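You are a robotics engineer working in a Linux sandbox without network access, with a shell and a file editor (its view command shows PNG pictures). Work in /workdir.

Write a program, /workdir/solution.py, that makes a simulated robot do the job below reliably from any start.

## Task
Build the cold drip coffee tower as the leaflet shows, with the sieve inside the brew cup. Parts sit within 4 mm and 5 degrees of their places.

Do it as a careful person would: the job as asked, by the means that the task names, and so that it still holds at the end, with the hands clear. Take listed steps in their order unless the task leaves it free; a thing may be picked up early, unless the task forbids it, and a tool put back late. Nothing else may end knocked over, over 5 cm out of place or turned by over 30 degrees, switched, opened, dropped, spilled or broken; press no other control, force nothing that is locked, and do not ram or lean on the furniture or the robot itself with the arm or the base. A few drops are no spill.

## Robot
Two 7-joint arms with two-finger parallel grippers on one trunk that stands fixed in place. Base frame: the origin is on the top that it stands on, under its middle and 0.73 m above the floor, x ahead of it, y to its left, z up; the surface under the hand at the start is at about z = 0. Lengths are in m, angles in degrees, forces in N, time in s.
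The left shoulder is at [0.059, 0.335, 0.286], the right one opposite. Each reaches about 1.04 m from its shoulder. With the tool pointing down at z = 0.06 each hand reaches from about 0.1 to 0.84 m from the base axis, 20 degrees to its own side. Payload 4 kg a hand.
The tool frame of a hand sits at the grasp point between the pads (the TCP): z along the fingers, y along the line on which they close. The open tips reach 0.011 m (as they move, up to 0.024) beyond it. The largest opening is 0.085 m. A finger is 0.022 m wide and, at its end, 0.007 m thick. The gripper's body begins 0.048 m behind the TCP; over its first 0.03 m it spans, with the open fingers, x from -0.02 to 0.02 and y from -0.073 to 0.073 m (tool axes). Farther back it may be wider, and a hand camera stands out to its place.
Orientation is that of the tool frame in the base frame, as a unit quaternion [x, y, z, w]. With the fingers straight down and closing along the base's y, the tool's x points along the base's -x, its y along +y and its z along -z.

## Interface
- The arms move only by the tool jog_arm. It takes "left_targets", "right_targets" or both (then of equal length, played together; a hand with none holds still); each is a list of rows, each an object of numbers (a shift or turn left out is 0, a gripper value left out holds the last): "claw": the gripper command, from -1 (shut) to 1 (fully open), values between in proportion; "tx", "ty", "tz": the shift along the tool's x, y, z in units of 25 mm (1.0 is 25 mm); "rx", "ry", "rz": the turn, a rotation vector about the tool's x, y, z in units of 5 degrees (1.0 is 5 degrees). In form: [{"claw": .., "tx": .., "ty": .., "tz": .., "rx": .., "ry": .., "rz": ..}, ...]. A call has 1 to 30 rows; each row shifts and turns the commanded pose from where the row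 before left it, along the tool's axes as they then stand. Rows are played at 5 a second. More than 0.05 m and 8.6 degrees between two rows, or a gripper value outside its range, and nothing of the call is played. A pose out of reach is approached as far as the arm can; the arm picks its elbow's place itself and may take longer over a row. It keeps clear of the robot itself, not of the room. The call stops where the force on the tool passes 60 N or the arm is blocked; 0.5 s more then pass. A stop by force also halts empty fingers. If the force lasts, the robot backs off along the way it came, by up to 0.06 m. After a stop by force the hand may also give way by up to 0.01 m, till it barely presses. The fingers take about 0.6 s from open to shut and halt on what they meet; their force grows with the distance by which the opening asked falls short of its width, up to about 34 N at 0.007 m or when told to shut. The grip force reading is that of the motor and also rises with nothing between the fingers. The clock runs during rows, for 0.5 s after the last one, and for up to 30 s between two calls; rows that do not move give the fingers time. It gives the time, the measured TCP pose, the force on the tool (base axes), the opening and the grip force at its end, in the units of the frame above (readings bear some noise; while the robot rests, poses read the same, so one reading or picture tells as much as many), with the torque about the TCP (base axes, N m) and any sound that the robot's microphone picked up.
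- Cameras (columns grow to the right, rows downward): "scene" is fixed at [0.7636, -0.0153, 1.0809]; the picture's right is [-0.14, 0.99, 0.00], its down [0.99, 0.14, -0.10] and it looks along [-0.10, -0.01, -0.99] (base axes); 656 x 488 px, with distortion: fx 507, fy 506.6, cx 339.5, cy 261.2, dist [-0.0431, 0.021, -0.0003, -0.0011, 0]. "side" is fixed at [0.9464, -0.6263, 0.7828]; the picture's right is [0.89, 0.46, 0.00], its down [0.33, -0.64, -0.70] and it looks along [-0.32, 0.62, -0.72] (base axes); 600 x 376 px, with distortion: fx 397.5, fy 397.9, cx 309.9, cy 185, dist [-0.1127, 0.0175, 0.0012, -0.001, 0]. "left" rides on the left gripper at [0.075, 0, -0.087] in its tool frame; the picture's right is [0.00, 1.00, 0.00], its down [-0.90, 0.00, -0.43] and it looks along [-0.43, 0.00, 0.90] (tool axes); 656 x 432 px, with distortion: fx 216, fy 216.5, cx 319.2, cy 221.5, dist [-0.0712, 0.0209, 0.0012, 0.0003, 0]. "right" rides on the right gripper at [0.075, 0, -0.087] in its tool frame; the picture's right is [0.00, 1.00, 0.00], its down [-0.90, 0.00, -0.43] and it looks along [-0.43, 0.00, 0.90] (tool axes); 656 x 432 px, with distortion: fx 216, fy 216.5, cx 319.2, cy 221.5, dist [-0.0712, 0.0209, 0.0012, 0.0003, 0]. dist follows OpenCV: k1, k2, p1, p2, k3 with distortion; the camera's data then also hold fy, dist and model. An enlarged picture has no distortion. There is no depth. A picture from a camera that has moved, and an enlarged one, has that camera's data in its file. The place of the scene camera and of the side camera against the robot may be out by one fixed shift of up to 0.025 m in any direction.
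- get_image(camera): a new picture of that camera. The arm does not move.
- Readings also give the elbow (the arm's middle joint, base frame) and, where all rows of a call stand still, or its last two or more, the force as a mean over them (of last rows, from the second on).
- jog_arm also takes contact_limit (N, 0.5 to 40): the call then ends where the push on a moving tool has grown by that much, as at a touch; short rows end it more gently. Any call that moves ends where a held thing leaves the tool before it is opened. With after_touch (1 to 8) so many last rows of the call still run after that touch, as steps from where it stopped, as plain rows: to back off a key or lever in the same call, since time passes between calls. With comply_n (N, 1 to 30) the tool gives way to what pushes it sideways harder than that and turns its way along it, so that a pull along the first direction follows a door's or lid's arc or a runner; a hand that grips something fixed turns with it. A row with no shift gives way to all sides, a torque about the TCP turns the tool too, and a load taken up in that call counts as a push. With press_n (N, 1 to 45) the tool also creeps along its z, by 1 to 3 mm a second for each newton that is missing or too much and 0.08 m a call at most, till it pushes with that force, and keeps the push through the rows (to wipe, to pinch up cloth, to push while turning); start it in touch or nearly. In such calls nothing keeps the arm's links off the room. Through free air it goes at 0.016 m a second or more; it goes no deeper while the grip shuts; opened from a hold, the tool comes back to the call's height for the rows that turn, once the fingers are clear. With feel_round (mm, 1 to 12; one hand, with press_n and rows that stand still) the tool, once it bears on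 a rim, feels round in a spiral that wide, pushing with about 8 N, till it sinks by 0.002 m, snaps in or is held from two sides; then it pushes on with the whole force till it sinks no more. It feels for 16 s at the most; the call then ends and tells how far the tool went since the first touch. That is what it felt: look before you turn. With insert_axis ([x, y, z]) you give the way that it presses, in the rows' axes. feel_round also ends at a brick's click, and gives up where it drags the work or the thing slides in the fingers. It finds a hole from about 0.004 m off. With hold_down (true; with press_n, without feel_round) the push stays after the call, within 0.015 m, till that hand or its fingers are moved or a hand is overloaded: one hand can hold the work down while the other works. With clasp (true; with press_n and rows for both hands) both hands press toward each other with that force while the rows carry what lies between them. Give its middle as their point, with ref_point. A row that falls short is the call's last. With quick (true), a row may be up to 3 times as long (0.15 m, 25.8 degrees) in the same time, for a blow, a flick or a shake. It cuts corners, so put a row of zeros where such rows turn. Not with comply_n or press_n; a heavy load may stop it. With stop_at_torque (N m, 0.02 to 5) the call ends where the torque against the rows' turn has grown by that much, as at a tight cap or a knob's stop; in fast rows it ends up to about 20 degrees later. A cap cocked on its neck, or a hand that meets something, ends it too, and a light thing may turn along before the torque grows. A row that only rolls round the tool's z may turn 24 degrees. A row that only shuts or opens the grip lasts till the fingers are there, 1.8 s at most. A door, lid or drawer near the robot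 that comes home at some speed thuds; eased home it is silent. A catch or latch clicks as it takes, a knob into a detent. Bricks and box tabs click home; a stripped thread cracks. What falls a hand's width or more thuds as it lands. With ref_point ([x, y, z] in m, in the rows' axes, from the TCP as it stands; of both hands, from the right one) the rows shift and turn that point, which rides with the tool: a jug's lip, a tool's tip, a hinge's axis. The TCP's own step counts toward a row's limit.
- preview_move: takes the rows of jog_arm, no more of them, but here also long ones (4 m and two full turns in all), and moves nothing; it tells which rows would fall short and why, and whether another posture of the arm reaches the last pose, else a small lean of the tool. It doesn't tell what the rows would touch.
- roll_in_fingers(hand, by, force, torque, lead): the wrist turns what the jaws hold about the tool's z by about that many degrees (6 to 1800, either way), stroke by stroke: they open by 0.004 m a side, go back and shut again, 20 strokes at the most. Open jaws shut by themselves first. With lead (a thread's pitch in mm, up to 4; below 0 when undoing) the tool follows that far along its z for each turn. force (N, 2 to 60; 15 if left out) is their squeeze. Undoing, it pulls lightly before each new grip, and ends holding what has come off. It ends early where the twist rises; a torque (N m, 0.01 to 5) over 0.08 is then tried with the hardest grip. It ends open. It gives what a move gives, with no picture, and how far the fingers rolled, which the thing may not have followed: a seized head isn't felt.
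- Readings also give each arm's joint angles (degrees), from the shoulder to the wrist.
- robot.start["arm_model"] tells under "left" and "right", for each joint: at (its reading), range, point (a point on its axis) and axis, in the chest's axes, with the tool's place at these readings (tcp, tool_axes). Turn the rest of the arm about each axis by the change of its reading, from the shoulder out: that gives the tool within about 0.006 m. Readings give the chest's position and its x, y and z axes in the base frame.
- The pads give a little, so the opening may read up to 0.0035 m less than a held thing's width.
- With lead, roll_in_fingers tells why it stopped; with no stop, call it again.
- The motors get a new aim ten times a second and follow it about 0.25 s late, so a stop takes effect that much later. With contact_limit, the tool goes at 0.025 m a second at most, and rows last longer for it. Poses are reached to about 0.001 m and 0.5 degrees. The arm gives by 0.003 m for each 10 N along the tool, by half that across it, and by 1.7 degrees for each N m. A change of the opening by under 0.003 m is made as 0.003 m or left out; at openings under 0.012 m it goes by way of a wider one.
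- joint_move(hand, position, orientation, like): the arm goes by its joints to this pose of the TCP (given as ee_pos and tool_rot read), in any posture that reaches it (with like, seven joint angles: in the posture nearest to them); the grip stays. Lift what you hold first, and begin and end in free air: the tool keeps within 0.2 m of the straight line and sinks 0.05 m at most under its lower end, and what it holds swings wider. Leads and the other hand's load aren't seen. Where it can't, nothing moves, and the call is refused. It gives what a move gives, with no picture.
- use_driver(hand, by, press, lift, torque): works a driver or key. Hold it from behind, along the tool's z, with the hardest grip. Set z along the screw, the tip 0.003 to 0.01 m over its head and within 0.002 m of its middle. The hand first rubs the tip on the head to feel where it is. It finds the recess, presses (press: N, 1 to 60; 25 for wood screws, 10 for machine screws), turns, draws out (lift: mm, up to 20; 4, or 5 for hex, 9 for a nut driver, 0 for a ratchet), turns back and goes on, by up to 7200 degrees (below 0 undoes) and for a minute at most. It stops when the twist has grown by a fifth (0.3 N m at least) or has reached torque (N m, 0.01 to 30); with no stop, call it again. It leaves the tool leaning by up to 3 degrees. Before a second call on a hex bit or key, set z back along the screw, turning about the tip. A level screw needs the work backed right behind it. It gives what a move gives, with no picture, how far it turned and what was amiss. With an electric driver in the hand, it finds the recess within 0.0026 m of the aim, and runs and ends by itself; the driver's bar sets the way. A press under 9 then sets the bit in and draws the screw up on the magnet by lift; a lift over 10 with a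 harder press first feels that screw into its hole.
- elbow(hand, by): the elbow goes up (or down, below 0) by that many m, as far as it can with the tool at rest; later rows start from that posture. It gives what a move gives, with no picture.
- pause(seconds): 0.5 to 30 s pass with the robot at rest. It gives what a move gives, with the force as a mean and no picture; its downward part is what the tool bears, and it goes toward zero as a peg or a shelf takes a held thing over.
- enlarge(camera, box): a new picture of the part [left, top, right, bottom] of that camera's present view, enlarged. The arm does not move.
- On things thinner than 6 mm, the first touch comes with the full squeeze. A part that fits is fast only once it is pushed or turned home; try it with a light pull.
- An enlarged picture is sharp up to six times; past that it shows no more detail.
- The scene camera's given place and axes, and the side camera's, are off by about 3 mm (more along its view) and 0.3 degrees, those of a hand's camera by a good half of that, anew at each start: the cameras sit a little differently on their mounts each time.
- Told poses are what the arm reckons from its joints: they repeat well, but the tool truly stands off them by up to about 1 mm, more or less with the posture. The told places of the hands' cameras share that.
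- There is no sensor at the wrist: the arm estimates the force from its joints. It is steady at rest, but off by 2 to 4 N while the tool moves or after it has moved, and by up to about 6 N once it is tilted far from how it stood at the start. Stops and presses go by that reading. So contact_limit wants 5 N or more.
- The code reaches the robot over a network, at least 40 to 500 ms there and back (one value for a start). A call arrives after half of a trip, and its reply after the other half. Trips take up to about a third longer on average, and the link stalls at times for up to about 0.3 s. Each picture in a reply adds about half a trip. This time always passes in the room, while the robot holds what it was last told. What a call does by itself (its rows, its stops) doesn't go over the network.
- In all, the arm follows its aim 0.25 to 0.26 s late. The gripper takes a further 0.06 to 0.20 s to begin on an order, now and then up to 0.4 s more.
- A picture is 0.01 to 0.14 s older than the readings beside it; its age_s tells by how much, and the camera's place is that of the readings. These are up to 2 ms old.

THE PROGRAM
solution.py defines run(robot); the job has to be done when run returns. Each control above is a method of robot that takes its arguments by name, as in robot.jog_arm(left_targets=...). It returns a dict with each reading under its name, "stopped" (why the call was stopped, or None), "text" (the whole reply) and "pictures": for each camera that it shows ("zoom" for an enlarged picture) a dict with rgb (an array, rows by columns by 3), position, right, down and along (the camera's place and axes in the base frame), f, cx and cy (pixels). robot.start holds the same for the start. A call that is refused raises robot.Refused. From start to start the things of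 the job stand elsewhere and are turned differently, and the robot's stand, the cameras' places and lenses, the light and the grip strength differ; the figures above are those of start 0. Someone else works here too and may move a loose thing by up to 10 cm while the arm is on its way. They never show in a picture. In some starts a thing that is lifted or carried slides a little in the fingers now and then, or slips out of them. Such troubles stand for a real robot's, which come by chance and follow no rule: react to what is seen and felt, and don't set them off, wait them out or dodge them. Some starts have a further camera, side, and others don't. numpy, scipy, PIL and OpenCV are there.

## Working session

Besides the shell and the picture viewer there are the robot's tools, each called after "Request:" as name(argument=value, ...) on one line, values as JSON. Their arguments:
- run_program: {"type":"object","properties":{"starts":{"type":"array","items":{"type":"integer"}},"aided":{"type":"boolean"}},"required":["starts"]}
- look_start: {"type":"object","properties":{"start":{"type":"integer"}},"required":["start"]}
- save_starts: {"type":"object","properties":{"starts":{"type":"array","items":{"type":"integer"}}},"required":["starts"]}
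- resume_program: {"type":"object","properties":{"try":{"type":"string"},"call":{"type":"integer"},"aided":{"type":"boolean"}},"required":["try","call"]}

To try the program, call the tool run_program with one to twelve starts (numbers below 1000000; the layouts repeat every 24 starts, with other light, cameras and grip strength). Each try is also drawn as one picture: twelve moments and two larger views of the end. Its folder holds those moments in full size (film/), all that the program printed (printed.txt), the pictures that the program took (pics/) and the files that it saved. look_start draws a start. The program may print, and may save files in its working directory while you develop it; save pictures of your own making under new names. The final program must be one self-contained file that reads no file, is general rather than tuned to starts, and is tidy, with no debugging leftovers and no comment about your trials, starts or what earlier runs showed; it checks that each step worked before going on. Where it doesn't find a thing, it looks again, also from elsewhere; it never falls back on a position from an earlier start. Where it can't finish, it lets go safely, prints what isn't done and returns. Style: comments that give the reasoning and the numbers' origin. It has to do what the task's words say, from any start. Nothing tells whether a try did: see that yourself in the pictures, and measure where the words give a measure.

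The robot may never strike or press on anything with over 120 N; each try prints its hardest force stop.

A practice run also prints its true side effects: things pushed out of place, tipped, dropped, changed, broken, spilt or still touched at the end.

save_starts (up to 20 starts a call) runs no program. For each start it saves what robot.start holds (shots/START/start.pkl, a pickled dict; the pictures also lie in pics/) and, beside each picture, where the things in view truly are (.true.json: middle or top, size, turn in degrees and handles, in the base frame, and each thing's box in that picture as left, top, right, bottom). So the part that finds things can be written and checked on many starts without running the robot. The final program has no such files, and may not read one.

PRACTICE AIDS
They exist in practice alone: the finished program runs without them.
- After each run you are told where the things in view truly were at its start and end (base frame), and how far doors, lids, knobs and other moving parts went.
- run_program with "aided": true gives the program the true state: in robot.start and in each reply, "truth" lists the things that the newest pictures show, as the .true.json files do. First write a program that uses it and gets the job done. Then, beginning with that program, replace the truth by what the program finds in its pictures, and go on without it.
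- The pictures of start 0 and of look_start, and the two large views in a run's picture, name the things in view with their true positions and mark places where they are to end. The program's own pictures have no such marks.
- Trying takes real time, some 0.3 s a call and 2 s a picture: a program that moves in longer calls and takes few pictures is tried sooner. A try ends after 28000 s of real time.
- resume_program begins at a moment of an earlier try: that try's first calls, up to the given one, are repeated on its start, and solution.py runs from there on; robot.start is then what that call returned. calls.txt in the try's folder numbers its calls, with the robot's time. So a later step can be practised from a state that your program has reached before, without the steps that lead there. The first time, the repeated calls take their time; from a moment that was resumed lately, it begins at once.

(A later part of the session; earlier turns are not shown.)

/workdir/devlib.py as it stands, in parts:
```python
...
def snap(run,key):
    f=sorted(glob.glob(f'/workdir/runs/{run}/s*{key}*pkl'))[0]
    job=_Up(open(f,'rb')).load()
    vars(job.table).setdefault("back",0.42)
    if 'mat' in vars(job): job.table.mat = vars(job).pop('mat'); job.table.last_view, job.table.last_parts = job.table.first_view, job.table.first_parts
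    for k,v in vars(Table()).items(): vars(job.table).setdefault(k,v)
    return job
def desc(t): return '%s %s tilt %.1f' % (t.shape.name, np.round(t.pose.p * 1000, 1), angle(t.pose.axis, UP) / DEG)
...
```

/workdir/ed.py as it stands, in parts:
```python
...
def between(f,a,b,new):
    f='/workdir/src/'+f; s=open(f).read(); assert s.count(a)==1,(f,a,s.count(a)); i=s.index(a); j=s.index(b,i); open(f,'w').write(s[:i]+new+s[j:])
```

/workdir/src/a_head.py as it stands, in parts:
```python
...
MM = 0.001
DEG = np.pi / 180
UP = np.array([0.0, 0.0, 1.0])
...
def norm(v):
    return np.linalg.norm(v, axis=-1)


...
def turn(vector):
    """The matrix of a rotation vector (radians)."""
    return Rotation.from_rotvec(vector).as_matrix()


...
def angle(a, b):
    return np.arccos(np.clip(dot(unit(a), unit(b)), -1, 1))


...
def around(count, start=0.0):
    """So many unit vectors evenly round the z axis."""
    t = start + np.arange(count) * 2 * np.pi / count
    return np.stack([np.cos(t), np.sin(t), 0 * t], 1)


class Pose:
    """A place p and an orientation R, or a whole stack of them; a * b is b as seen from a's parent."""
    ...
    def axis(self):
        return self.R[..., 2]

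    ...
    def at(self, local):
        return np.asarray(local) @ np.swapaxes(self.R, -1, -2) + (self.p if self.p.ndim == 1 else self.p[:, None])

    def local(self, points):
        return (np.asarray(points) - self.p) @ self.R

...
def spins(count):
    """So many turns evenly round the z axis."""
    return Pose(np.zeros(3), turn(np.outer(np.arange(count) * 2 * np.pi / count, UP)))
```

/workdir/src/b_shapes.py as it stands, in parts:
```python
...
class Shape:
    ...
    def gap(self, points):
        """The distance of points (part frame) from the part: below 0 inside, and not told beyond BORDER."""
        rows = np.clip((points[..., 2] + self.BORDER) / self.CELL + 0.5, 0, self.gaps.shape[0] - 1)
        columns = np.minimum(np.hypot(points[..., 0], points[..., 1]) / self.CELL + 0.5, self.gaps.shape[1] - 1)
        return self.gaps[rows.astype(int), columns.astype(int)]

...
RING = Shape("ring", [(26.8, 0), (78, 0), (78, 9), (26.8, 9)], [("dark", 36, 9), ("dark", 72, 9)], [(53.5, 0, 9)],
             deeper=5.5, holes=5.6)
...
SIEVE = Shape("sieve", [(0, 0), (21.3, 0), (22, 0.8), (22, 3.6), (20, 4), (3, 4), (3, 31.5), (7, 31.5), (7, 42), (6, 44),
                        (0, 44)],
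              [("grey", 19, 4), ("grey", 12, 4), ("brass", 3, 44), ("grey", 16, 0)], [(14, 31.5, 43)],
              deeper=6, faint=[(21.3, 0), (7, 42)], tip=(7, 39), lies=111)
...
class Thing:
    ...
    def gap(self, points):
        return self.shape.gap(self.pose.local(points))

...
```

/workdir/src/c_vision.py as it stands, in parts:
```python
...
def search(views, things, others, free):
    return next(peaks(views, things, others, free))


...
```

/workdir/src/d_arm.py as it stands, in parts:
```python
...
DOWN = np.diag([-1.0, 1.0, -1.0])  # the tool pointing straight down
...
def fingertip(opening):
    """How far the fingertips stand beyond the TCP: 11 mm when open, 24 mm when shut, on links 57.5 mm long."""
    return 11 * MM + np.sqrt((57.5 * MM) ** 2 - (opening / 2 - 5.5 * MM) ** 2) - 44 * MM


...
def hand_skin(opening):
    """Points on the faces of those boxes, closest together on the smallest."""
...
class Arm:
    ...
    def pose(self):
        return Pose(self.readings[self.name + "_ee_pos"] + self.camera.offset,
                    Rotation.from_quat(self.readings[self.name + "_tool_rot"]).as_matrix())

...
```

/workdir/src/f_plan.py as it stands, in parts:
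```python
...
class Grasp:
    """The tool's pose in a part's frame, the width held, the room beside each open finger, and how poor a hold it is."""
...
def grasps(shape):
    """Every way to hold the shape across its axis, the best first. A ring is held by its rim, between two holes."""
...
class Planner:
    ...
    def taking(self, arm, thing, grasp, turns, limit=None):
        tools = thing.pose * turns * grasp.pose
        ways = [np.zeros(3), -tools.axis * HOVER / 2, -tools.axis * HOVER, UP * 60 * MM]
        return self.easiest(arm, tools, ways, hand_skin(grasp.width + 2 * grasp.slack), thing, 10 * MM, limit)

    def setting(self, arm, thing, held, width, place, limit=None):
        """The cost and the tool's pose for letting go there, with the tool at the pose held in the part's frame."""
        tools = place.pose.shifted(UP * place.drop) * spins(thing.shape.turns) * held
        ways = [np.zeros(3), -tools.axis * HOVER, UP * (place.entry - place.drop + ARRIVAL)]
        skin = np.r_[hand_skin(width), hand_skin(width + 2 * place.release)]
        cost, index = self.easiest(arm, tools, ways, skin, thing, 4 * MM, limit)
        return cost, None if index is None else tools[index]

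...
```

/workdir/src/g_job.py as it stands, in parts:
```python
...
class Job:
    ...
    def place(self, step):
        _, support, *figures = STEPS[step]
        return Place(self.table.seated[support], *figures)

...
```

```bash
cd /workdir && cat t66.py; echo ------; cat devlib.py; echo ------; cat dev/hook.py; echo -----; cat dev/drop.py; echo -----; ls dev; cat mk.sh ed.py sm.py res.py
```

```text
from devlib import *
job=snap('048_start275','step4'); job.searches=0; T=job.table
for run,key,step in (('048_start275','step4',5),('048_start275','step6',7),('048_start275','step11',12)):
    job=snap(run,key); T=job.table; shape=STEPS[step][0]; t0=time.time()
    c=job.plan.choose([t for t in T.loose if t.shape is shape],job.place(step))
    print(step,c[0].name,desc(c[1]),c[2].pose.p*1000,'tips',(c[2].pose.at(UP*fingertip(c[2].width))[2]*1000).round(1),c[2].slack,c[2].cost,'%.1fs'%(time.time()-t0),'deck',T.deck)
------
import pickle,glob,json,sys,time,os
for f in sorted(glob.glob('/workdir/src/*.py')): exec(compile(open(f).read(),f,'exec'))
from PIL import Image,ImageDraw
np.set_printoptions(precision=4,suppress=True,linewidth=200)
def overlay(view,things,others=(),up=1,gamma=0.7,label='',sp=5):
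    im=cv2.resize((view.rgb**gamma*255).astype(np.uint8),None,fx=up,fy=up,interpolation=cv2.INTER_CUBIC)
    if things:
        pts,tg=view.marks(things,others,sp); px=view.project(pts)
        m,_,w=view.misses(pts,tg,things[0].middle,2.5)
        for p,cc in zip(px,w):
            cv2.circle(im,tuple(np.round(((p+0.5)*up-0.5)*16).astype(int)),int(12*up**0.5),(0,0,255) if cc>0.4 else (255,0,0),-1,cv2.LINE_AA,4)
    cv2.putText(im,label,(3,14),0,0.5,(255,255,0),1)
    return im
def sheet(ims,cols,out='pics/m.png',maxw=2000):
    w=max(i.shape[1] for i in ims);h=max(i.shape[0] for i in ims)
    W=np.zeros((h*((len(ims)+cols-1)//cols),w*cols,3),np.uint8)
    for k,i in enumerate(ims): W[h*(k//cols):h*(k//cols)+i.shape[0],w*(k%cols):w*(k%cols)+i.shape[1]]=i
    W=Image.fromarray(W)
    if W.width>maxw: W=W.resize((maxw,int(W.height*maxw/W.width)),Image.LANCZOS)
    W.save(out)
def fitcircle(views,thing,r,z,freez=True,reach=6,others=()):
    pose=thing.pose
    for rc in(reach,4,3,2,2):
        A=[];B=[]
        for v in views:
            w=around(90); P=pose.at(UP*z+r*w)
            # visibility is judged at the model's nearest corner
            c=thing.shape.outline[np.argmin(norm(thing.shape.outline-(r,z)))]
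            ok=v.shows(pose.at(UP*c[1]+c[0]*w),[thing,*others])&v.frames(P)
            P=P[ok];w=w[ok]@pose.R.T
            if not len(P): continue
            m,S,W=v.misses(P,np.cross(pose.axis,w),pose.p,rc); g=S[:,:3]; W=np.sqrt(W)
            A.append(np.c_[(g*w).sum(1),g@pose.axis]*W[:,None]);B.append(m*W)
        if not A: return None
        A=np.concatenate(A);B=np.concatenate(B)
        if not freez: A[:,1]=0
        x=np.linalg.solve(A.T@A+np.eye(2)*1e5,A.T@B); r+=x[0];z+=x[1]
    return round(float(r*1000),2),round(float(z*1000),2),round(float(np.std(B-A@x)),2),len(B)

SHAPES={s.name:s for s in (BASE,CARAFE,LONG_POST,RING,CUP,SIEVE,DISH,SHORT_POST,RESERVOIR,LID,ROD,STAND,PEG,RACK,BLOCK,BARS)}
TRUE={'long post':LONG_POST,'short post':SHORT_POST,'wooden ring':RING,'small carafe':CARAFE,'steel brew cup':CUP,'coffee sieve':SIEVE,'white drip dish':DISH,'blue water reservoir':RESERVOIR,'reservoir lid':LID,'brass valve rod':ROD}
class FakeRobot:
    def __init__(s,start): s.start=start
def shot(n,cam='scene',up=1):
    st=pickle.load(open(f'/workdir/shots/{n}/start.pkl','rb')); p=dict(st['pictures'][cam]); c=Camera(FakeRobot(st),cam)
    K=np.array([[p['f'],0,p['cx']],[0,p.get('fy',p['f']),p['cy']],[0,0,1]]); h,w=p['rgb'].shape[:2]
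    N=np.array([[p['f']*up,0,(p['cx']+.5)*up-.5],[0,p['f']*up,(p['cy']+.5)*up-.5],[0,0,1]])
    m=cv2.initUndistortRectifyMap(K,np.array(p.get('dist',[0]*5),float),None,N,(int(w*up),int(h*up)),cv2.CV_32FC1)
    p.update(rgb=cv2.remap(np.asarray(p['rgb']),*m,cv2.INTER_CUBIC),f=N[0,0],cx=N[0,2],cy=N[1,2])
    truth=json.load(open(f'/workdir/shots/{n}/pics/000_{cam}.true.json'))['things']
    return View(p,c),truth,st
def true_things(truth):
    out=[]
    for t in truth:
        s=TRUE.get(t['name'])
        if s and t['tilt']<3: out.append(Thing(s,Pose((*t['centre'][:2],t['foot_top_z'][0]),turn(UP*np.pi))))
    return out
class Cam: pass
def th(t): return Thing(SHAPES[t[0]],Pose(t[1],t[2]))
def vw(d,cams=None):
    c=(cams or {}).get(d['name']) or Cam(); c.name=d['name']; c.error=d['error']; c.offset=d['offset']; c.mat=d['mat']
    hands=[]
    for p,R,lo,hi in d['hands']:
        h=Hand(Pose(p,R),0.05); h.low,h.high=lo,hi; hands.append(h)
    p=dict(d['pic']); p['rgb']=cv2.imdecode(p['rgb'],cv2.IMREAD_UNCHANGED)
    v=View(p,c,hands); v.shift=d['shift']; return v
def load(path):
    d=pickle.load(open(glob.glob(path+'*')[0],'rb'))
    if 'views' in d: d['views']=[vw(v) for v in d['views']]
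    for k in ('thing','found'):
        if k in d: d[k]=th(d[k])
    for k in ('others','before','tower','fixtures','loose','things','all'):
        if k in d: d[k]=[th(t) for t in d[k]]
    return d
def zoom(run,n,cam):
    p=json.load(open(f'/workdir/runs/{run}/pics/{n:03d}_zoom.json')); p={k:np.array(v) if isinstance(v,list) else v for k,v in p.items()}
    p['rgb']=np.array(Image.open(f'/workdir/runs/{run}/pics/{n:03d}_zoom.png').convert('RGB')); return View(p,cam)
def blank(name='left'):
    c=Cam(); c.name=name; c.error=np.zeros(6); c.offset=np.zeros(3); c.mat=np.array([.62,.66,.59]); return c
import io
class _Up(pickle.Unpickler):
    def find_class(self,m,n): return Trouble if n=='Refused' else super().find_class(m,n)
    def persistent_load(self, i):
        if i[0] == 'robot': return None
        if i[0] == 'refused': return Trouble
        if i[0] == 'zip': return np.frombuffer(__import__('zlib').decompress(i[1]),np.uint8).reshape(i[2])/np.float32(255)
        if i[0] == 'image': return np.zeros(i[1], np.uint8)
        if i[0] == 'class': return globals()[i[1]]
        return next(s for s in globals().values() if isinstance(s, Shape) and s.name == i[1])
def snap(run,key):
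    f=sorted(glob.glob(f'/workdir/runs/{run}/s*{key}*pkl'))[0]
    job=_Up(open(f,'rb')).load()
    vars(job.table).setdefault("back",0.42)
    if 'mat' in vars(job): job.table.mat = vars(job).pop('mat'); job.table.last_view, job.table.last_parts = job.table.first_view, job.table.first_parts
    for k,v in vars(Table()).items(): vars(job.table).setdefault(k,v)
    return job
def desc(t): return '%s %s tilt %.1f' % (t.shape.name, np.round(t.pose.p * 1000, 1), angle(t.pose.axis, UP) / DEG)
class ShotRobot:
    """enlarge() from the saved whole picture (blurrier than the real one)"""
    def __init__(s,n):
        s.start=pickle.load(open(f'/workdir/shots/{n}/start.pkl','rb')); s.truth=json.load(open(f'/workdir/shots/{n}/pics/000_scene.true.json'))['things']; s.Refused=Trouble
    def enlarge(s,camera,box):
        p=dict(s.start['pictures'][camera]); h,w=p['rgb'].shape[:2]; up=min(w/(box[2]-box[0]),h/(box[3]-box[1]))
        K=np.array([[p['f'],0,p['cx']],[0,p.get('fy',p['f']),p['cy']],[0,0,1]])
        N=np.array([[p['f']*up,0,(p['cx']+.5-(box[0]+box[2])/2)*up+w/2-.5],[0,p['f']*up,(p['cy']+.5-(box[1]+box[3])/2)*up+h/2-.5],[0,0,1]])
        m=cv2.initUndistortRectifyMap(K,np.array(p.get('dist',[0]*5),float),None,N,(w,h),cv2.CV_32FC1)
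        p.update(rgb=cv2.remap(np.asarray(p['rgb']),*m,cv2.INTER_CUBIC),f=N[0,0],cx=N[0,2],cy=N[1,2]); return dict(pictures=dict(zoom=p))
------


# ================= development hook (never in the final program)
import pickle as _pk, time as _tm, traceback as _tb, os as _os
_LOG = open('log.txt', 'w'); _S = dict(n=0, job=None, t0=_tm.time())
np.set_printoptions(precision=2, suppress=True, linewidth=200)
def log(*a):
    j = _S['job']; print('%6.1f' % (j.arms[0].readings['time_s'] if j else 0), *a, file=_LOG, flush=True)
def _th(t):
    return (t.shape.name, np.array(t.pose.p), np.array(t.pose.R))
def _vw(v):
    return dict(pic=dict(rgb=cv2.imencode('.png', (v.rgb * 255 + 0.5).astype(np.uint8))[1], position=np.array(v.told.p), right=np.array(v.told.R[:, 0]), down=np.array(v.told.R[:, 1]),
                         along=np.array(v.told.R[:, 2]), f=v.f, cx=v.centre[0], cy=v.centre[1]), name=v.camera.name, error=v.camera.error.copy(), offset=np.array(v.camera.offset), mat=v.camera.mat,
                shift=np.array(v.shift), hands=[(np.array(h.pose.p), np.array(h.pose.R), h.low, h.high) for h in v.hands])
def _dump(tag, **kw):
    _S['n'] += 1; name = 'd%03d_%s.pkl' % (_S['n'], tag.replace(' ', '_'))
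    _pk.dump(kw, open(name, 'wb')); return name
def _desc(t):
    return '%s %s tilt %.1f' % (t.shape.name, np.round(t.pose.p * 1000, 1), angle(t.pose.axis, UP) / DEG)
def _wrap(owner, name, after=None, before=None):
    old = owner[name] if isinstance(owner, dict) else getattr(owner, name)
    def new(*a, **k):
        t = _tm.process_time(); b = before(*a, **k) if before else None
        r = old(*a, **k)
        if after: after(r, b, _tm.process_time() - t, *a, **k)
        return r
    if isinstance(owner, dict): owner[name] = new
    else: setattr(owner, name, new)
def _loc(r, b, dt, views, thing, others, coarse, fine, coloured=False, count=3, trust=0):
    if coloured: return
    n = _dump('loc_' + thing.shape.name, views=[_vw(v) for v in views], thing=_th(thing), found=_th(r[0]), others=[_th(o) for o in others], coarse=coarse, fine=fine)
    log('  locate', n[:4], _desc(r[0]), 'moved', (r[0].middle - thing.middle) * 1000, '%.1fdeg' % (norm(turn_between(thing.pose.R, r[0].pose.R)) / DEG), 'agr', np.array([agreement([v], [r[0]], others) for v in views]), 'shifts', *[v.shift * 1000 for v in views], '%.1fs' % dt)
_wrap(globals(), 'locate', _loc)
def _find(r, b, dt, self, shape, views, places, fallen=False):
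    if not fallen: return
    n = _dump('find_' + shape.name, views=[_vw(v) for v in views], places=places, tower=[_th(t) for t in self.tower], fixtures=[_th(t) for t in self.fixtures], loose=[_th(t) for t in self.loose], level=self.level, truth=_S['truth'], changes=self.changes)
    log('FIND', n[:4], shape.name, '%.1fs' % dt, views[0].camera.name, 'changes', self.changes is not None and int(self.changes.sum()))
    for t, v in r[:5]: log('     ', _desc(t), '%.2f' % v, 'credit', self.credit(t))
_wrap(Table, 'find', _find)
_wrap(Table, 'gather', lambda r, b, dt, self, views: (log('gather %.1fs' % dt, 'missing', [s.name for s in self.missing()], 'stand', self.stand and _desc(self.stand)), [log('   ', _desc(t), '%.2f' % likeness([best_view(views, t.middle)], t, self.things(t))) for t in self.loose]))
_wrap(Job, 'verify', lambda r, b, dt, self, t: log('  VERIFY', r, _desc(t)))
_wrap(Job, 'inspect', lambda r, b, dt, self, arm, t, h: log('  inspected', _desc(t), '%.2f' % r))
_wrap(Planner, 'shoving', lambda r, b, dt, self, t: log('SHOVE', _desc(t), t.pose.axis, r and (r[0].name, r[1].at(UP * fingertip(0)) * 1000, (r[2].p - r[1].p) * 1000, r[1].axis), '%.1fs' % dt))
_wrap(Job, 'set_aside', lambda r, b, dt, self, t, *a, **k: log('ASIDE', r, b, '->', _desc(t), list(k), '%.1fs' % dt), lambda self, t, *a, **k: _desc(t))
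def _confirm(r, b, dt, self, views, things):
    n = _dump('confirm', views=[_vw(v) for v in views], things=[_th(t) for t in things], all=[_th(t) for t in self.things()]) if r else '-'
    log('  confirm', n[:4], [(t.shape.name, round(float(likeness([best_view(views, t.middle)], t, self.things(t))), 2)) for t in things], 'ABSENT' * bool(r), [t.shape.name for t in r])
_wrap(Table, 'confirm', _confirm)
_wrap(globals(), 'calibrate', lambda r, b, dt, views, *a: log('calibrate', views[0].camera.name, _desc(r), views[0].camera.error[:3] * 1000, views[0].camera.error[3:] / DEG, np.array([agreement([v], [r], ()) for v in views]), *[v.shift * 1000 for v in views]))
_wrap(Planner, 'choose', lambda r, b, dt, *a: log('CHOOSE', r and (r[0].name, _desc(r[1]), 'tilt %.0f' % (angle(r[2].pose.axis, -UP) / DEG), r[2].pose.p * 1000, 'slack', r[2].slack, 'cost %.2f' % r[2].cost), '%.1fs' % dt))
def _move(r, b, dt, self, goal, *a, **k):
    e = norm(self.pose.p - goal.p) * 1000
    j = np.array(self.readings[self.name + '_joint angles'])
    if _S.get('verbose') or e > 2 or np.any(np.abs(j) > (168, 120, 168, 142, 168, 114, 170)):
        log('    move', self.name, goal.p, 'err %.1f mm %.2f deg' % (e, norm(turn_between(self.pose.R, goal.R)) / DEG), 'j', j.round().astype(int), 'pred', np.round(np.array(self.posture(self.pose)[1:]) / DEG).astype(int), 'strain %.2f' % self.strain(self.pose))
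_wrap(Arm, 'move', _move)
_wrap(Arm, 'feel', lambda r, b, dt, self, *a: log('  feel', self.name, 'left %.1f' % (r * 1000), 'F', np.array(self.readings[self.name + '_ft_force']), 'j', np.round(self.readings[self.name + '_joint angles']).astype(int), self.readings['stopped'] or ''))
_wrap(Arm, 'grip', lambda r, b, dt, self, w: log('  grip', self.name, '%.1f -> %.1f' % (w * 1000, self.opening * 1000), self.readings[self.name + '_gripper_force']))
def _jog(r, b, dt, self, *a, **k):
    t = self.readings['text'].split('time_s')[0].strip()
    snd = [l for l in self.readings['text'].split('\n') if 'sound' in l.lower() or 'heard' in l.lower()]
    if len(t) > 2 or snd: log('    TEXT', t[:200], snd)
_wrap(Arm, 'jog', _jog)
_wrap(Planner, 'route', lambda r, b, dt, self, arm, goal: (dt > 3 or _S.get('verbose')) and log('    route', arm.name, len(r), '%.1fs' % dt))
_wrap(Job, 'insert', lambda r, b, dt, self, arm, place, d: log('  insert', r, 'miss %.1f' % (self.miss(arm.load, place, place.drop) * 1000)))
_wrap(Job, 'next_step', lambda r, b, dt, self: log('PLACED', _desc(self.table.tower[-1]), 'off', (self.table.tower[-1].middle - self.table.foot)[:2] * 1000, 'cpu %.0f real %.0f' % (dt, _tm.time() - _S['t0'])))
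_old_trouble = Trouble.__init__
def _tr(self, msg): _old_trouble(self, msg); log('TROUBLE', msg)
Trouble.__init__ = _tr
def dev(job, robot):
    job.build(); job.finish()
# ---- snapshots for resume_program
import io as _io, base64 as _b64, zlib as _zl
class _Pk(_pk.Pickler):
    def persistent_id(self, o):
        if o is _S.get('robot'): return ('robot',)
        if o is _S['robot'].Refused: return ('refused',)
        if isinstance(o, np.ndarray) and o.dtype == np.float32 and o.ndim == 3: return ('zip', _zl.compress((np.clip(o, 0, 1) * 255 + 0.5).astype(np.uint8).tobytes()), o.shape)
        if isinstance(o, Shape): return ('shape', o.name)
        if isinstance(o, type) and globals().get(o.__name__) is o: return ('class', o.__name__)
        if isinstance(o, np.ndarray) and o.dtype == np.uint8 and o.ndim == 3: return ('image', o.shape)
class _Up(_pk.Unpickler):
    def persistent_load(self, i):
        if i[0] == 'robot': return _S['robot']
        if i[0] == 'refused': return _S['robot'].Refused
        if i[0] == 'zip': return np.frombuffer(_zl.decompress(i[1]), np.uint8).reshape(i[2]) / np.float32(255)
        if i[0] == 'image': return np.zeros(i[1], np.uint8)
        if i[0] == 'class': return globals()[i[1]]
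        return next(s for s in globals().values() if isinstance(s, Shape) and s.name == i[1])
def _snap(tag):
    f = _io.BytesIO(); _Pk(f).dump(_S['job']); name = 's%04d_%s.pkl' % (_S['calls'], tag.replace(' ', '_'))
    open(name, 'wb').write(f.getvalue()); log('SNAP', name)
_SEEN = {}
def _truth(tr):
    _S['truth'] = tr; j = _S['job']
    for t in (tr['things'] if isinstance(tr, dict) else tr):
        if t['name'] in ('green counter mat', 'platter'): continue
        c = np.array(t.get('centre', (0, 0, 0))); old = _SEEN.setdefault(t['name'], [])
        if not any(norm(c - o) < 0.004 for o in old):
            old.append(c)
            if _S['calls'] > 12 and not any(norm(x.middle - c) < 0.004 for x in j.table.things()) and not any(a.load and norm(a.load.middle - c) < 0.004 for a in j.arms): log('      TRUTH', t['name'], c * 1000, 'tilt', t.get('tilt'))
class _Counted:
    def __init__(self, robot): self._r = robot; self.start = robot.start; self.Refused = robot.Refused
    def __getattr__(self, name):
        def call(**k):
            _S['calls'] += 1
            if _S.get('pending'): _truth(_S.pop('pending'))
            r = getattr(self._r, name)(**k)
            if r.get('truth'): _S['pending'] = r['truth']; _S['truth'] = r['truth']
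            return r
        return call
_wrap(Job, 'next_step', lambda r, b, dt, self: _snap('step%d' % (len(self.table.tower) - 1)))
_wrap(Job, 'get_ready', lambda r, b, dt, self: _snap('ready'))
_wrap(Job, 'survey', None, lambda self: self.failures and _snap('survey'))
_RESUME = None
def run(robot):
    robot = _S['robot'] = _Counted(robot); _S['truth'] = robot.start.get('truth'); _S['calls'] = 0
    if _RESUME:
        _S['calls'] = _RESUME[0]; job = _Up(_io.BytesIO(_zl.decompress(_b64.b64decode(_RESUME[1])))).load()
        fresh = Table()
        if 'tower' in vars(job.table): job.table.seated = dict(enumerate(vars(job.table).pop('tower')))
        if 'mat' in vars(job): job.table.mat = vars(job).pop('mat'); job.table.last_view, job.table.last_parts = job.table.first_view, job.table.first_parts
        for k, v in vars(fresh).items(): vars(job.table).setdefault(k, v)
    else:
        job = Job(robot)
    _S['job'] = job
    try:
        if _RESUME and 'survey' in _RESUME[2]:
            job.failures = min(job.failures, 1)
        dev(job, robot)
    except Exception:
        log(_tb.format_exc()); print(_tb.format_exc()[-1200:])
    import resource; log('END real %.0f rss %d MB' % (_tm.time() - _S['t0'], resource.getrusage(0).ru_maxrss / 1024))
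_wrap(Arm, 'unwind', lambda r, b, dt, self, g: list(b) != list(self.readings[self.name + '_joint angles']) and log('TEXT UNWIND', self.name, b, self.readings[self.name + '_joint angles'], self.pose.p, self.readings['text'][:150]), lambda self, g: list(self.readings[self.name + '_joint angles']))
_wrap(Job, 'audit', lambda r, b, dt, self: log('AUDIT ok'), lambda self: log('AUDIT begins'))
import sys as _sys
_old_likeness = likeness
def likeness(views, thing, others):
    r = _old_likeness(views, thing, others); who = _sys._getframe(1).f_code.co_name
    if who in ('audit', 'sight'): log('  LIKE', who, thing.shape.name, '%.2f' % r, 'agr %.2f' % agreement(views, [thing], others), 'marks', [len(v.marks([thing], others, 5)[0]) for v in views])
    return r
_wrap(Arm, 'raise_elbow', lambda r, b, dt, self: abs(b[0]) > 12 * DEG and log('    ELBOW', self.name, '%.0f -> %.0f' % (b[0] / DEG, self.swivel / DEG), 'tool moved %.1f mm %.2f deg' % (norm(self.pose.p - b[1].p) * 1000, norm(turn_between(b[1].R, self.pose.R)) / DEG), 'dt %.1f' % (self.readings['time_s'] - b[2]), self.readings['text'].split('time_s')[0].strip()[:100]), lambda self: (self.swivel, self.pose, self.readings['time_s']))
_wrap(Planner, 'way_out', lambda r, b, dt, self, arm: len(r) > 1 and log('  WAYOUT', [np.round((s.p - arm.pose.p) * 1000) for s in r], '%.1fs' % dt))
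-----
_D = dict(rng=None, done=set(), due=None)
_P = {CARAFE: .1, LONG_POST: .12, RING: .12, CUP: .3, SIEVE: .6, DISH: .4, SHORT_POST: .2, RESERVOIR: .2, LID: .5, ROD: .9}
_old_put = Job.put
def _put(self, arm, place):
    if _D['rng'] is None: _D['rng'] = np.random.default_rng(int(abs(self.table.foot[1]) * 1e7) + _SALT)
    step = self.steps_left()[0]; rng = _D['rng']
    if step not in _D['done'] and arm.load.shape is STEPS[step][0]:
        _D['done'].add(step)
        if rng.random() < _P[arm.load.shape]:
            tool = self.goal(arm, place); self.park(self.plan.other(arm)); arm.raise_elbow()
            stops = [arm.pose] + self.plan.route(arm, tool.shifted(UP * (place.entry - place.drop + ARRIVAL)))
            poses = [p for a, b in zip(stops, stops[1:]) for line in [arm.line(a, b, 20 * MM)] for p in [(b, line[i]) for i in range(1, len(line.p))]]
            free = [i for i, (b, p) in enumerate(poses) if norm(((p * arm.in_hand).p - self.table.foot)[:2]) > 0.1] or [0]
            leg, there = poses[free[int(rng.integers(len(free)))]]
            for stop in stops[1:]:
                if stop is leg: break
                arm.move(stop, 28 * MM)
            arm.move(there, 28 * MM); log('TEXT FORCED DROP', _desc(arm.load))
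            arm.jog([{'claw': float(np.clip(2 * (arm.opening + 0.012) / WIDEST - 1, -1, 1))}, {}, {}, {}, {}, {'claw': -1}, {}, {}, {}, {}, {}])
    return _old_put(self, arm, place)
Job.put = _put
_SALT = 1
-----
drag.py
drop.py
e1.py
e2.py
e3.py
e4.py
f_plan_there.py
few.py
first.py
hook.py
lib0.py
ready.py
resume.py
topple.py
until6.py
#!/bin/bash
# mk.sh [extra files]: builds solution.py; with no argument the clean program
cd /workdir; cat src/*.py "$@" > solution.py; python -m py_compile solution.py
def sub(f,a,b,n=1):
    f='/workdir/src/'+f; s=open(f).read(); assert s.count(a)>=1,(f,a); assert n==0 or s.count(a)==n,(f,a,s.count(a)); open(f,'w').write(s.replace(a,b))
def between(f,a,b,new):
    f='/workdir/src/'+f; s=open(f).read(); assert s.count(a)==1,(f,a,s.count(a)); i=s.index(a); j=s.index(b,i); open(f,'w').write(s[:i]+new+s[j:])
# sm.py RUN : compact summary of all starts of a run
import sys,glob,re,numpy as np
for d in sorted(glob.glob(f'/workdir/runs/{sys.argv[1]}_*'),key=lambda s:int(s.split('start')[-1])):
    try: L=open(d+'/log.txt').read().split('\n')
    except OSError: continue
    pl=[l for l in L if 'PLACED' in l]
    print('==',d.split('/')[-1],len(pl),'placed',[l for l in L if 'END' in l], 'insertFalse',sum('insert False' in l for l in L))
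    last='ready'; seen=set()
    for l in L:
        if 'PLACED' in l: last=' '.join(l.split()[2:4]).split('[')[0]
        if re.search('TROUBLE|TEXT|Traceback|Error|insert False',l) and (l[7:50],last) not in seen: seen.add((l[7:50],last)); print('   ',l[:130],'| after',last)
# res.py RUN call : builds a dev solution.py that resumes from that snapshot
import sys,glob,base64,zlib,os
f=glob.glob(f'/workdir/runs/{sys.argv[1]}/s{int(sys.argv[2]):04d}_*.pkl')[0]
open('/workdir/dev/resume.py','w').write('_RESUME = (%d, %r, %r)\n'%(int(sys.argv[2]),base64.b64encode(zlib.compress(open(f,'rb').read())),os.path.basename(f)))
os.system('/workdir/mk.sh dev/hook.py dev/resume.py '+' '.join(sys.argv[3:])); print(f)
```

```bash
cd /workdir && for f in runs/04*/printed.txt runs/05*/printed.txt; do s=$(grep -h -i "slip\|slid" $f | sort | uniq -c | tr '\n' ';'); [ -n "$s" ] && echo "$f $s"; done; echo; grep -l "TROUBLE.*slipped" runs/0[23]*/log.txt | while read f; do grep -q "FORCED DROP" $f || (echo -n "$f: "; grep "TROUBLE.*slipped" $f | cut -c16-40 | tr '\n' ';'; echo); done; cat t65.py | head -40
```

```text
runs/040_start277/printed.txt       1 Trouble: the sieve slipped out of the fingers.;
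runs/042_start288/printed.txt       1 Trouble: the long post has slid far in the fingers.;
runs/042_start292/printed.txt       2 Trouble: the ring slipped out of the fingers.;
runs/042_start297/printed.txt       1 Trouble: the short post slipped out of the fingers.;
runs/048_start264/printed.txt       1 Trouble: the cup slipped out of the fingers.;      1 Trouble: the rod slipped out of the fingers.;      1 Trouble: the sieve slipped out of the fingers.;
runs/048_start268/printed.txt       1 Trouble: the cup slipped out of the fingers.;      1 Trouble: the dish slipped out of the fingers.;      1 Trouble: the lid slipped out of the fingers.;      1 Trouble: the reservoir slipped out of the fingers.;      1 Trouble: the rod slipped out of the fingers.;
runs/048_start275/printed.txt       1 Trouble: the rod slipped out of the fingers.;      2 Trouble: the short post slipped out of the fingers.;      1 Trouble: the sieve slipped out of the fingers.;
runs/048_start281/printed.txt       1 Trouble: the cup slipped out of the fingers.;      1 Trouble: the sieve slipped out of the fingers.;
runs/050_start288/printed.txt       1 Trouble: the sieve slipped out of the fingers.;
runs/050_start297/printed.txt       1 Trouble: the rod slipped out of the fingers.;      1 Trouble: the sieve slipped out of the fingers.;
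runs/051_start306/printed.txt       1 Trouble: the cup slipped out of the fingers.;      1 Trouble: the sieve slipped out of the fingers.;
runs/051_start308/printed.txt       1 Trouble: the cup slipped out of the fingers.;      1 Trouble: the sieve slipped out of the fingers.;

runs/026_start107/log.txt: the ring slipped out of t;the rod slipped out of th;
runs/026_start109/log.txt: the short post slipped ou;the short post slipped ou;the short post slipped ou;
runs/026_start111/log.txt: the ring slipped out of t;
runs/029_start130/log.txt: the sieve slipped out of ;
runs/029_start133/log.txt: the short post slipped ou;
runs/029_start148/log.txt: the ring slipped out of t;the ring slipped out of t;the dish slipped out of t;the dish slipped out of t;
runs/029_start155/log.txt: the ring slipped out of t;
runs/032_start140/log.txt: the short post slipped ou;
runs/032_start141/log.txt: the carafe slipped out of;the cup slipped out of th;the ring slipped out of t;the rod slipped out of th;
runs/032_start142/log.txt: the sieve slipped out of ;the reservoir slipped out;
runs/037_start249/log.txt: the ring slipped out of t;
from devlib import *
for run,shape in (('029_start133',ROD),('042_start299',LONG_POST),('032_start142',LONG_POST),('033_start225',SHORT_POST)):
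    n=int(run.split('start')[1]); cam=blank('scene'); V=[]
    for f in sorted(glob.glob(f'runs/{run}/pics/*_zoom.json'))[:6]:
        if json.load(open(f))['position'][2]<0.8: break
        V.append(zoom(run,int(os.path.basename(f)[:3]),cam))
    T=Table(); cam.mat,pts=find_mat(V[0]); T.mat=np.percentile(pts,(0.5,99.5),axis=0); V=V[1:]
    base=T.find_standing(BASE,V,LIKELY); T.begin(Thing(BASE,base.pose.raised_to(MAT)))
    for s in T.missing():
        if s is shape: break
        T.loose+=filter(None,[T.find_standing(s,V)])
    t0=time.time(); G=T.guesses(shape,V,T.places(0),0); print(run,len(T.places(0)),'%.2fs'%(time.time()-t0)); k=0
    for sc,t,v in G:
        if not T.has_room(t): continue
        t0=time.time(); f=T.fit(v,t,0); print('   %.2f'%sc,(t.pose.p[:2]*1000).round(),'->',(f.pose.p[:2]*1000).round(),'%.2f'%likeness([v],f,T.things()),'%.2fs'%(time.time()-t0)); k+=1
        if k==12: break
```

```bash
cd /workdir && cat > t67.py <<'E'
from devlib import *
job=snap('048_start275','step6'); T=job.table; place=job.place(7); th=[t for t in T.loose if t.shape is SIEVE][0]; print(desc(th))
turns=spins(48)
for g in grasps(SIEVE)[:40]:
    if g.slack<0.005: continue
    out=[]
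    for arm in job.arms:
        a=job.plan.taking(arm,th,g,turns,99)[0]; b=job.plan.setting(arm,th,g.pose,g.width,place,99)[0]; out+=[a,b]
    print('tilt %4.0f tips %.1f cost %.2f'%(angle(g.pose.axis,-UP)/DEG*np.sign(g.pose.axis[0]),g.pose.at(UP*fingertip(g.width))[2]*1000,g.cost),np.round(out,2))
for g in grasps(RING)[:30:4]: print('ring tips %.1f cost %.2f'%(g.pose.at(UP*fingertip(g.width))[2]*1000,g.cost))
E
python t67.py
```

```text
sieve [ 713.3 -127.4    8. ] tilt 0.0
tilt    0 tips 23.5 cost 0.08 [ inf 0.37 2.4  3.25]
tilt    0 tips 22.0 cost 0.10 [ inf  inf 2.43  inf]
tilt    0 tips 20.5 cost 0.13 [ inf  inf 2.44  inf]
tilt    0 tips 19.0 cost 0.15 [ inf  inf 2.39  inf]
tilt    0 tips 17.5 cost 0.18 [ inf  inf 2.35  inf]
tilt    0 tips 16.0 cost 0.20 [ inf  inf 2.33  inf]
tilt    0 tips 14.5 cost 0.23 [ inf  inf 2.31  inf]
tilt    0 tips 13.0 cost 0.25 [ inf  inf 2.29  inf]
tilt    0 tips 25.0 cost 0.43 [ inf 0.19 2.44 3.15]
tilt   -8 tips 23.6 cost 0.52 [ inf 0.91 0.07 0.92]
tilt    8 tips 23.6 cost 0.52 [ inf 1.01 0.53 1.56]
tilt   -8 tips 20.6 cost 0.57 [ inf  inf 0.11  inf]
tilt    8 tips 20.6 cost 0.57 [ inf  inf 0.49  inf]
tilt   -8 tips 17.6 cost 0.62 [ inf  inf 0.12  inf]
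tilt    8 tips 17.6 cost 0.62 [ inf  inf 0.53  inf]
tilt   -8 tips 14.6 cost 0.67 [ inf  inf 0.14  inf]
tilt    8 tips 14.6 cost 0.67 [ inf  inf 0.58  inf]
tilt    0 tips 26.5 cost 0.78 [ inf 0.16 2.48  inf]
tilt  -15 tips 24.0 cost 0.91 [ inf  inf 0.12  inf]
tilt   15 tips 24.0 cost 0.91 [ inf  inf 0.32  inf]
tilt    0 tips 11.5 cost 0.93 [ inf  inf 2.26  inf]
tilt  -15 tips 19.5 cost 0.98 [ inf  inf 0.08  inf]
tilt   15 tips 19.5 cost 0.98 [ inf  inf 0.27  inf]
tilt  -15 tips 15.0 cost 1.06 [ inf  inf 0.19  inf]
tilt   15 tips 15.0 cost 1.06 [ inf  inf 0.26  inf]
tilt    0 tips 28.0 cost 1.13 [ inf 0.03 2.52  inf]
tilt  -22 tips 30.6 cost 1.20 [1.01 0.02 0.08 0.01]
tilt   22 tips 30.6 cost 1.20 [2.59 0.12 0.16 0.17]
tilt   -8 tips 26.6 cost 1.22 [ inf 0.12 0.01 0.13]
tilt    8 tips 26.6 cost 1.22 [ inf 0.22 0.47 0.84]
tilt  -22 tips 26.1 cost 1.27 [1.08 0.46 0.1  0.43]
tilt   22 tips 26.1 cost 1.27 [2.63 0.54 0.22 0.59]
tilt  -22 tips 21.6 cost 1.35 [2.17  inf 0.1   inf]
tilt   22 tips 21.6 cost 1.35 [3.3   inf 0.16  inf]
tilt   -8 tips 11.6 cost 1.37 [ inf  inf 0.15  inf]
tilt    8 tips 11.6 cost 1.37 [ inf  inf 0.62  inf]
tilt  -22 tips 17.1 cost 1.42 [3.61  inf 0.1   inf]
tilt   22 tips 17.1 cost 1.42 [4.49  inf 0.18  inf]
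tilt    0 tips 29.5 cost 1.48 [ inf 0.   2.56  inf]
ring tips -7.5 cost 0.02
ring tips -10.5 cost 0.08
ring tips -13.5 cost 0.12
ring tips -16.5 cost 0.18
ring tips -19.5 cost 0.23
ring tips -6.0 cost 0.37
ring tips -3.0 cost 1.07
ring tips -7.5 cost 1.52
```

```bash
cd /workdir && for r in 026_start107 026_start109 026_start111 029_start130 029_start133 029_start148 029_start155 032_start140 032_start141 032_start142 037_start249; do echo "== $r"; grep "locate" runs/$r/log.txt | grep shifts | python3 -c "
import sys,re
out=[]
for l in sys.stdin:
    m=re.search(r'locate d\d+ (.*?) \[(.*?)\] tilt.*moved \[(.*?)\] ([\d.]+)deg',l)
    z=float(m.group(2).split()[2]); mv=[float(x) for x in m.group(3).split()]
    if z>45 and mv[2]<-3: out.append('%s %.0f'%(m.group(1),mv[2]))
print('; '.join(out))"; done
```

```text
== 026_start107

== 026_start109

== 026_start111
ring -4; sieve -3
== 029_start130
cup -6
== 029_start133

== 029_start148

== 029_start155
long post -10
== 032_start140

== 032_start141
ring -7
== 032_start142
ring -6; short post -4; reservoir -25; rod -6
== 037_start249
short post -6
```

```bash
cd /workdir && cat > e1.py <<'E'
from ed import *
between('f_plan.py','@functools.cache\ndef grasps','def pushed', '''def covered(pose, width, z0, z1):
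    """How much of a stretch of a part's axis lies between the pads, with the tool at that pose in the part's frame."""
    x, _, z = pose.local(np.outer(np.arange(z0 + 0.25 * MM, z1, 0.5 * MM), UP)).T
    # The pad's working face is 18 mm wide and reaches from 2 to 30 mm behind the tip.
    return np.sum((np.abs(x) < 9 * MM) & (np.abs(fingertip(width) - 16 * MM - z) < 14 * MM)) * 0.5 * MM


@functools.cache
def grasps(shape):
    """Every way to hold the shape across its axis, the best first. A ring is held by its rim, between two holes."""
    found = []
    for rank, (width, z0, z1) in enumerate(shape.grips):
        heights = z1 + np.r_[np.arange(12, -18, -1.5), np.arange(-18, (z0 - z1) / MM, -12)] * MM
        mounts = [Pose(np.zeros(3))]
        tilts = [0] + [sign * tilt for tilt in (8, 15, 22, 30, 45, 60, 75, 90, 105, 120, 135) for sign in (1, -1)]
        if shape.holes:
            rim = Pose(around(6)[1] * (shape.radius - width / 2), turn(-30 * DEG * UP))
            mounts, tilts = [rim, rim * spins(2)[1]], [0]
        for tilt, lying in itertools.product(tilts, (False, True)):
            R, options, kept = turn((0, tilt * DEG, 0)) @ DOWN, [], []
            offs = np.array((0, 4, 7, 10, 13) if abs(tilt) > 20 else (0,)) * MM  # of the pad's middle from the axis
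            if lying:  # on a thin part that lies on the mat, the corner of the pad has to stay 3 mm over the mat
                corner = np.abs(R[0]) @ (11, 0, 15) * MM
                offs = [corner - max(width / 2 - 3 * MM, 3 * MM)] if abs(tilt) >= 30 and width < 30 * MM else []
            for height, off in itertools.product(heights, offs):
                pose = Pose((np.sign(tilt) * off, 0, height) - R[:, 2] * (fingertip(width) - 15 * MM), R)
                contact, shallow = covered(pose, width, z0, z1), shape.deeper - covered(pose, width, z0 - shape.deeper, z0)
                if contact >= 3.5 * MM and shape.gap((mounts[0] * pose).at(hand_skin(width + 6 * MM))).min() >= 2 * MM:
                    options.append((abs(tilt) / 18 + 5 * (1 - contact / min(z1 - z0, 28 * MM)) + off / (10 * MM)
                                    + shallow / (4 * MM) + (z1 - height) / (60 * MM) + 3 * rank, pose))
            for cost, pose in sorted(options, key=lambda option: option[0]):
                if all(norm(pose.p - other) > (1 + min(abs(tilt) / 8, 3) + cost / 3 * bool(tilt)) * MM for other in kept):
                    kept.append(pose.p)
                    found += [Grasp(mount * pose, width, slack * MM, cost + extra)
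                              for mount in mounts for slack, extra in ((8, 0), (4, 1.5))]
    return sorted(found, key=lambda grasp: grasp.cost)


''')
E
python e1.py && python t66.py && grep -h "CHOOSE\|inspected" runs/048_start275/log.txt | head -30; grep -A16 "^.*gather" runs/048_start275/log.txt | head -20
```

```text
5 left ring [525.1 392.1   8. ] tilt 0.0 [25.625  44.3838 18.9293] tips -1.5 0.008 1.577777777777778 0.2s deck [0.5506 0.0748 0.028 ]
7 right sieve [ 713.3 -127.4    8. ] tilt 0.0 [ 1.3194  0.     50.8882] tips 26.6 0.008 1.2194444444444459 1.0s deck [0.5499 0.075  0.153 ]
12 right ring [ 524.8 -246.4    8. ] tilt 0.0 [25.625  44.3838 18.9293] tips -1.5 0.008 1.577777777777778 0.2s deck [0.5501 0.0746 0.153 ]
 100.4   inspected reservoir [532.3 203.6  38. ] tilt 90.0 0.62
 107.7   inspected stand [480.1 239.3   9.9] tilt 1.5 0.55
 107.7 CHOOSE None 3.5s
 115.8   inspected reservoir [532.  203.8  38. ] tilt 90.0 0.63
 115.8 CHOOSE None 3.3s
 115.8 CHOOSE ('left', 'reservoir [675.6 264.4  38. ] tilt 90.0', 'tilt 45', array([-2.84,  0.  , 93.34]), 'slack', 0.008, 'cost 3.26') 0.5s
 115.8 CHOOSE ('left', 'reservoir [532.  203.8  38. ] tilt 90.0', 'tilt 75', array([10.88,  0.  , 63.04]), 'slack', 0.008, 'cost 7.26') 2.0s
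 129.8   inspected reservoir [532.9 203.6  38. ] tilt 90.0 0.64
 185.5   inspected stand [480.1 239.3  10.3] tilt 2.0 0.57
 185.5 CHOOSE ('left', 'reservoir [675.6 264.4  38. ] tilt 90.0', 'tilt 45', array([-2.84,  0.  , 93.34]), 'slack', 0.008, 'cost 3.26') 0.6s
 194.6   inspected reservoir [676.4 262.1  38. ] tilt 90.0 0.62
 254.5 CHOOSE ('right', 'carafe [ 484.8 -113.9    8. ] tilt 0.0', 'tilt 0', array([ 0.  ,  0.  , 85.77]), 'slack', 0.008, 'cost 0.05') 0.4s
 264.7   inspected carafe [ 484.5 -116.4    8.1] tilt 0.2 0.91
 324.8 CHOOSE ('right', 'long post [ 693.5 -172.3    8. ] tilt 0.0', 'tilt 8', array([  1.29,   0.  , 124.15]), 'slack', 0.008, 'cost 0.69') 0.7s
 335.1   inspected long post [ 695.3 -175.1    8.3] tilt 0.2 0.89
 388.2 CHOOSE ('right', 'long post [ 693.4 -231.4    8. ] tilt 0.0', 'tilt 15', array([  2.39,   0.  , 122.42]), 'slack', 0.008, 'cost 0.93') 0.4s
 398.4   inspected long post [ 695.2 -235.5    8.6] tilt 0.1 0.88
 454.9 CHOOSE ('right', 'long post [ 693.5 -290.8    8. ] tilt 0.0', 'tilt 0', array([  0.  ,   0.  , 124.24]), 'slack', 0.008, 'cost 0.25') 0.0s
 464.1   inspected long post [ 695.4 -295.8    8.8] tilt 0.3 0.78
 526.3 CHOOSE ('left', 'ring [525.1 392.1   8. ] tilt 0.0', 'tilt 0', array([25.63, 44.38, 18.93]), 'slack', 0.008, 'cost 0.20') 0.2s
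 537.0   inspected ring [525.2 395.3  18.1] tilt 0.3 0.86
 594.1 CHOOSE ('right', 'cup [ 616.5 -112.4    8. ] tilt 0.0', 'tilt 8', array([ 0.8 ,  0.  , 59.67]), 'slack', 0.008, 'cost 1.59') 0.2s
 603.7   inspected cup [ 617.6 -114.3    7.7] tilt 0.1 0.72
 661.1 CHOOSE ('right', 'sieve [ 710.6 -126.1    8. ] tilt 0.0', 'tilt 60', array([-15.21,   0.  ,  56.74]), 'slack', 0.008, 'cost 6.71') 9.6s
 682.5   inspected sieve [ 711.7 -127.5    8.1] tilt 0.2 0.86
 728.9   inspected sieve [ 712.5 -127.7    9.8] tilt 0.3 0.84
 728.9 CHOOSE ('right', 'sieve [ 712.5 -127.7    9.8] tilt 0.3', 'tilt 60', array([-15.21,   0.  ,  56.74]), 'slack', 0.008, 'cost 6.71') 9.7s
 751.1   inspected sieve [ 711.7 -128.3    8.7] tilt 0.1 0.84
 809.7 CHOOSE ('left', 'dish [624.  228.5   8. ] tilt 0.0', 'tilt 0', array([ 0.  ,  0.  , 30.33]), 'slack', 0.008, 'cost 1.62') 2.3s
 822.9   inspected dish [625.2 230.7   8.4] tilt 0.2 0.89
  73.5 gather 9.0s missing ['reservoir'] stand stand [480.5 237.8   8. ] tilt 0.0
  73.5     ring [525.  392.1   8. ] tilt 0.0 0.82
  73.5     ring [ 524.8 -246.3    8. ] tilt 0.0 0.81
  73.5     carafe [ 484.8 -113.9    8. ] tilt 0.0 0.79
  73.5     cup [ 616.2 -112.     8. ] tilt 0.0 0.82
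  73.5     dish [623.1 228.9   8. ] tilt 0.0 0.69
  73.5     lid [708.4 258.7   8. ] tilt 0.0 0.76
  73.5     sieve [ 710.3 -125.5    8. ] tilt 0.0 0.70
  73.5     long post [ 693.4 -172.2    8. ] tilt 0.0 0.88
  73.5     long post [ 693.3 -231.4    8. ] tilt 0.0 0.87
  73.5     long post [ 693.3 -290.6    8. ] tilt 0.0 0.88
  73.5     short post [693.5 381.2   8. ] tilt 0.0 0.81
  73.5     short post [693.6 440.6   8. ] tilt 0.0 0.75
  73.5     short post [693.6 321.9   8. ] tilt 0.0 0.69
  73.5     rod [702.2 125.3   8. ] tilt 0.0 0.66
  73.5 SNAP s0034_ready.pkl
  73.5   confirm - [('ring', 0.82), ('ring', 0.75), ('carafe', 0.76), ('cup', 0.79), ('dish', 0.69), ('lid', 0.83), ('sieve', 0.74), ('long post', 0.85), ('long post', 0.83), ('long post', 0.87), ('short post', 0.74), ('short post', 0.75), ('short post', 0.65), ('rod', 0.63)]  []
```

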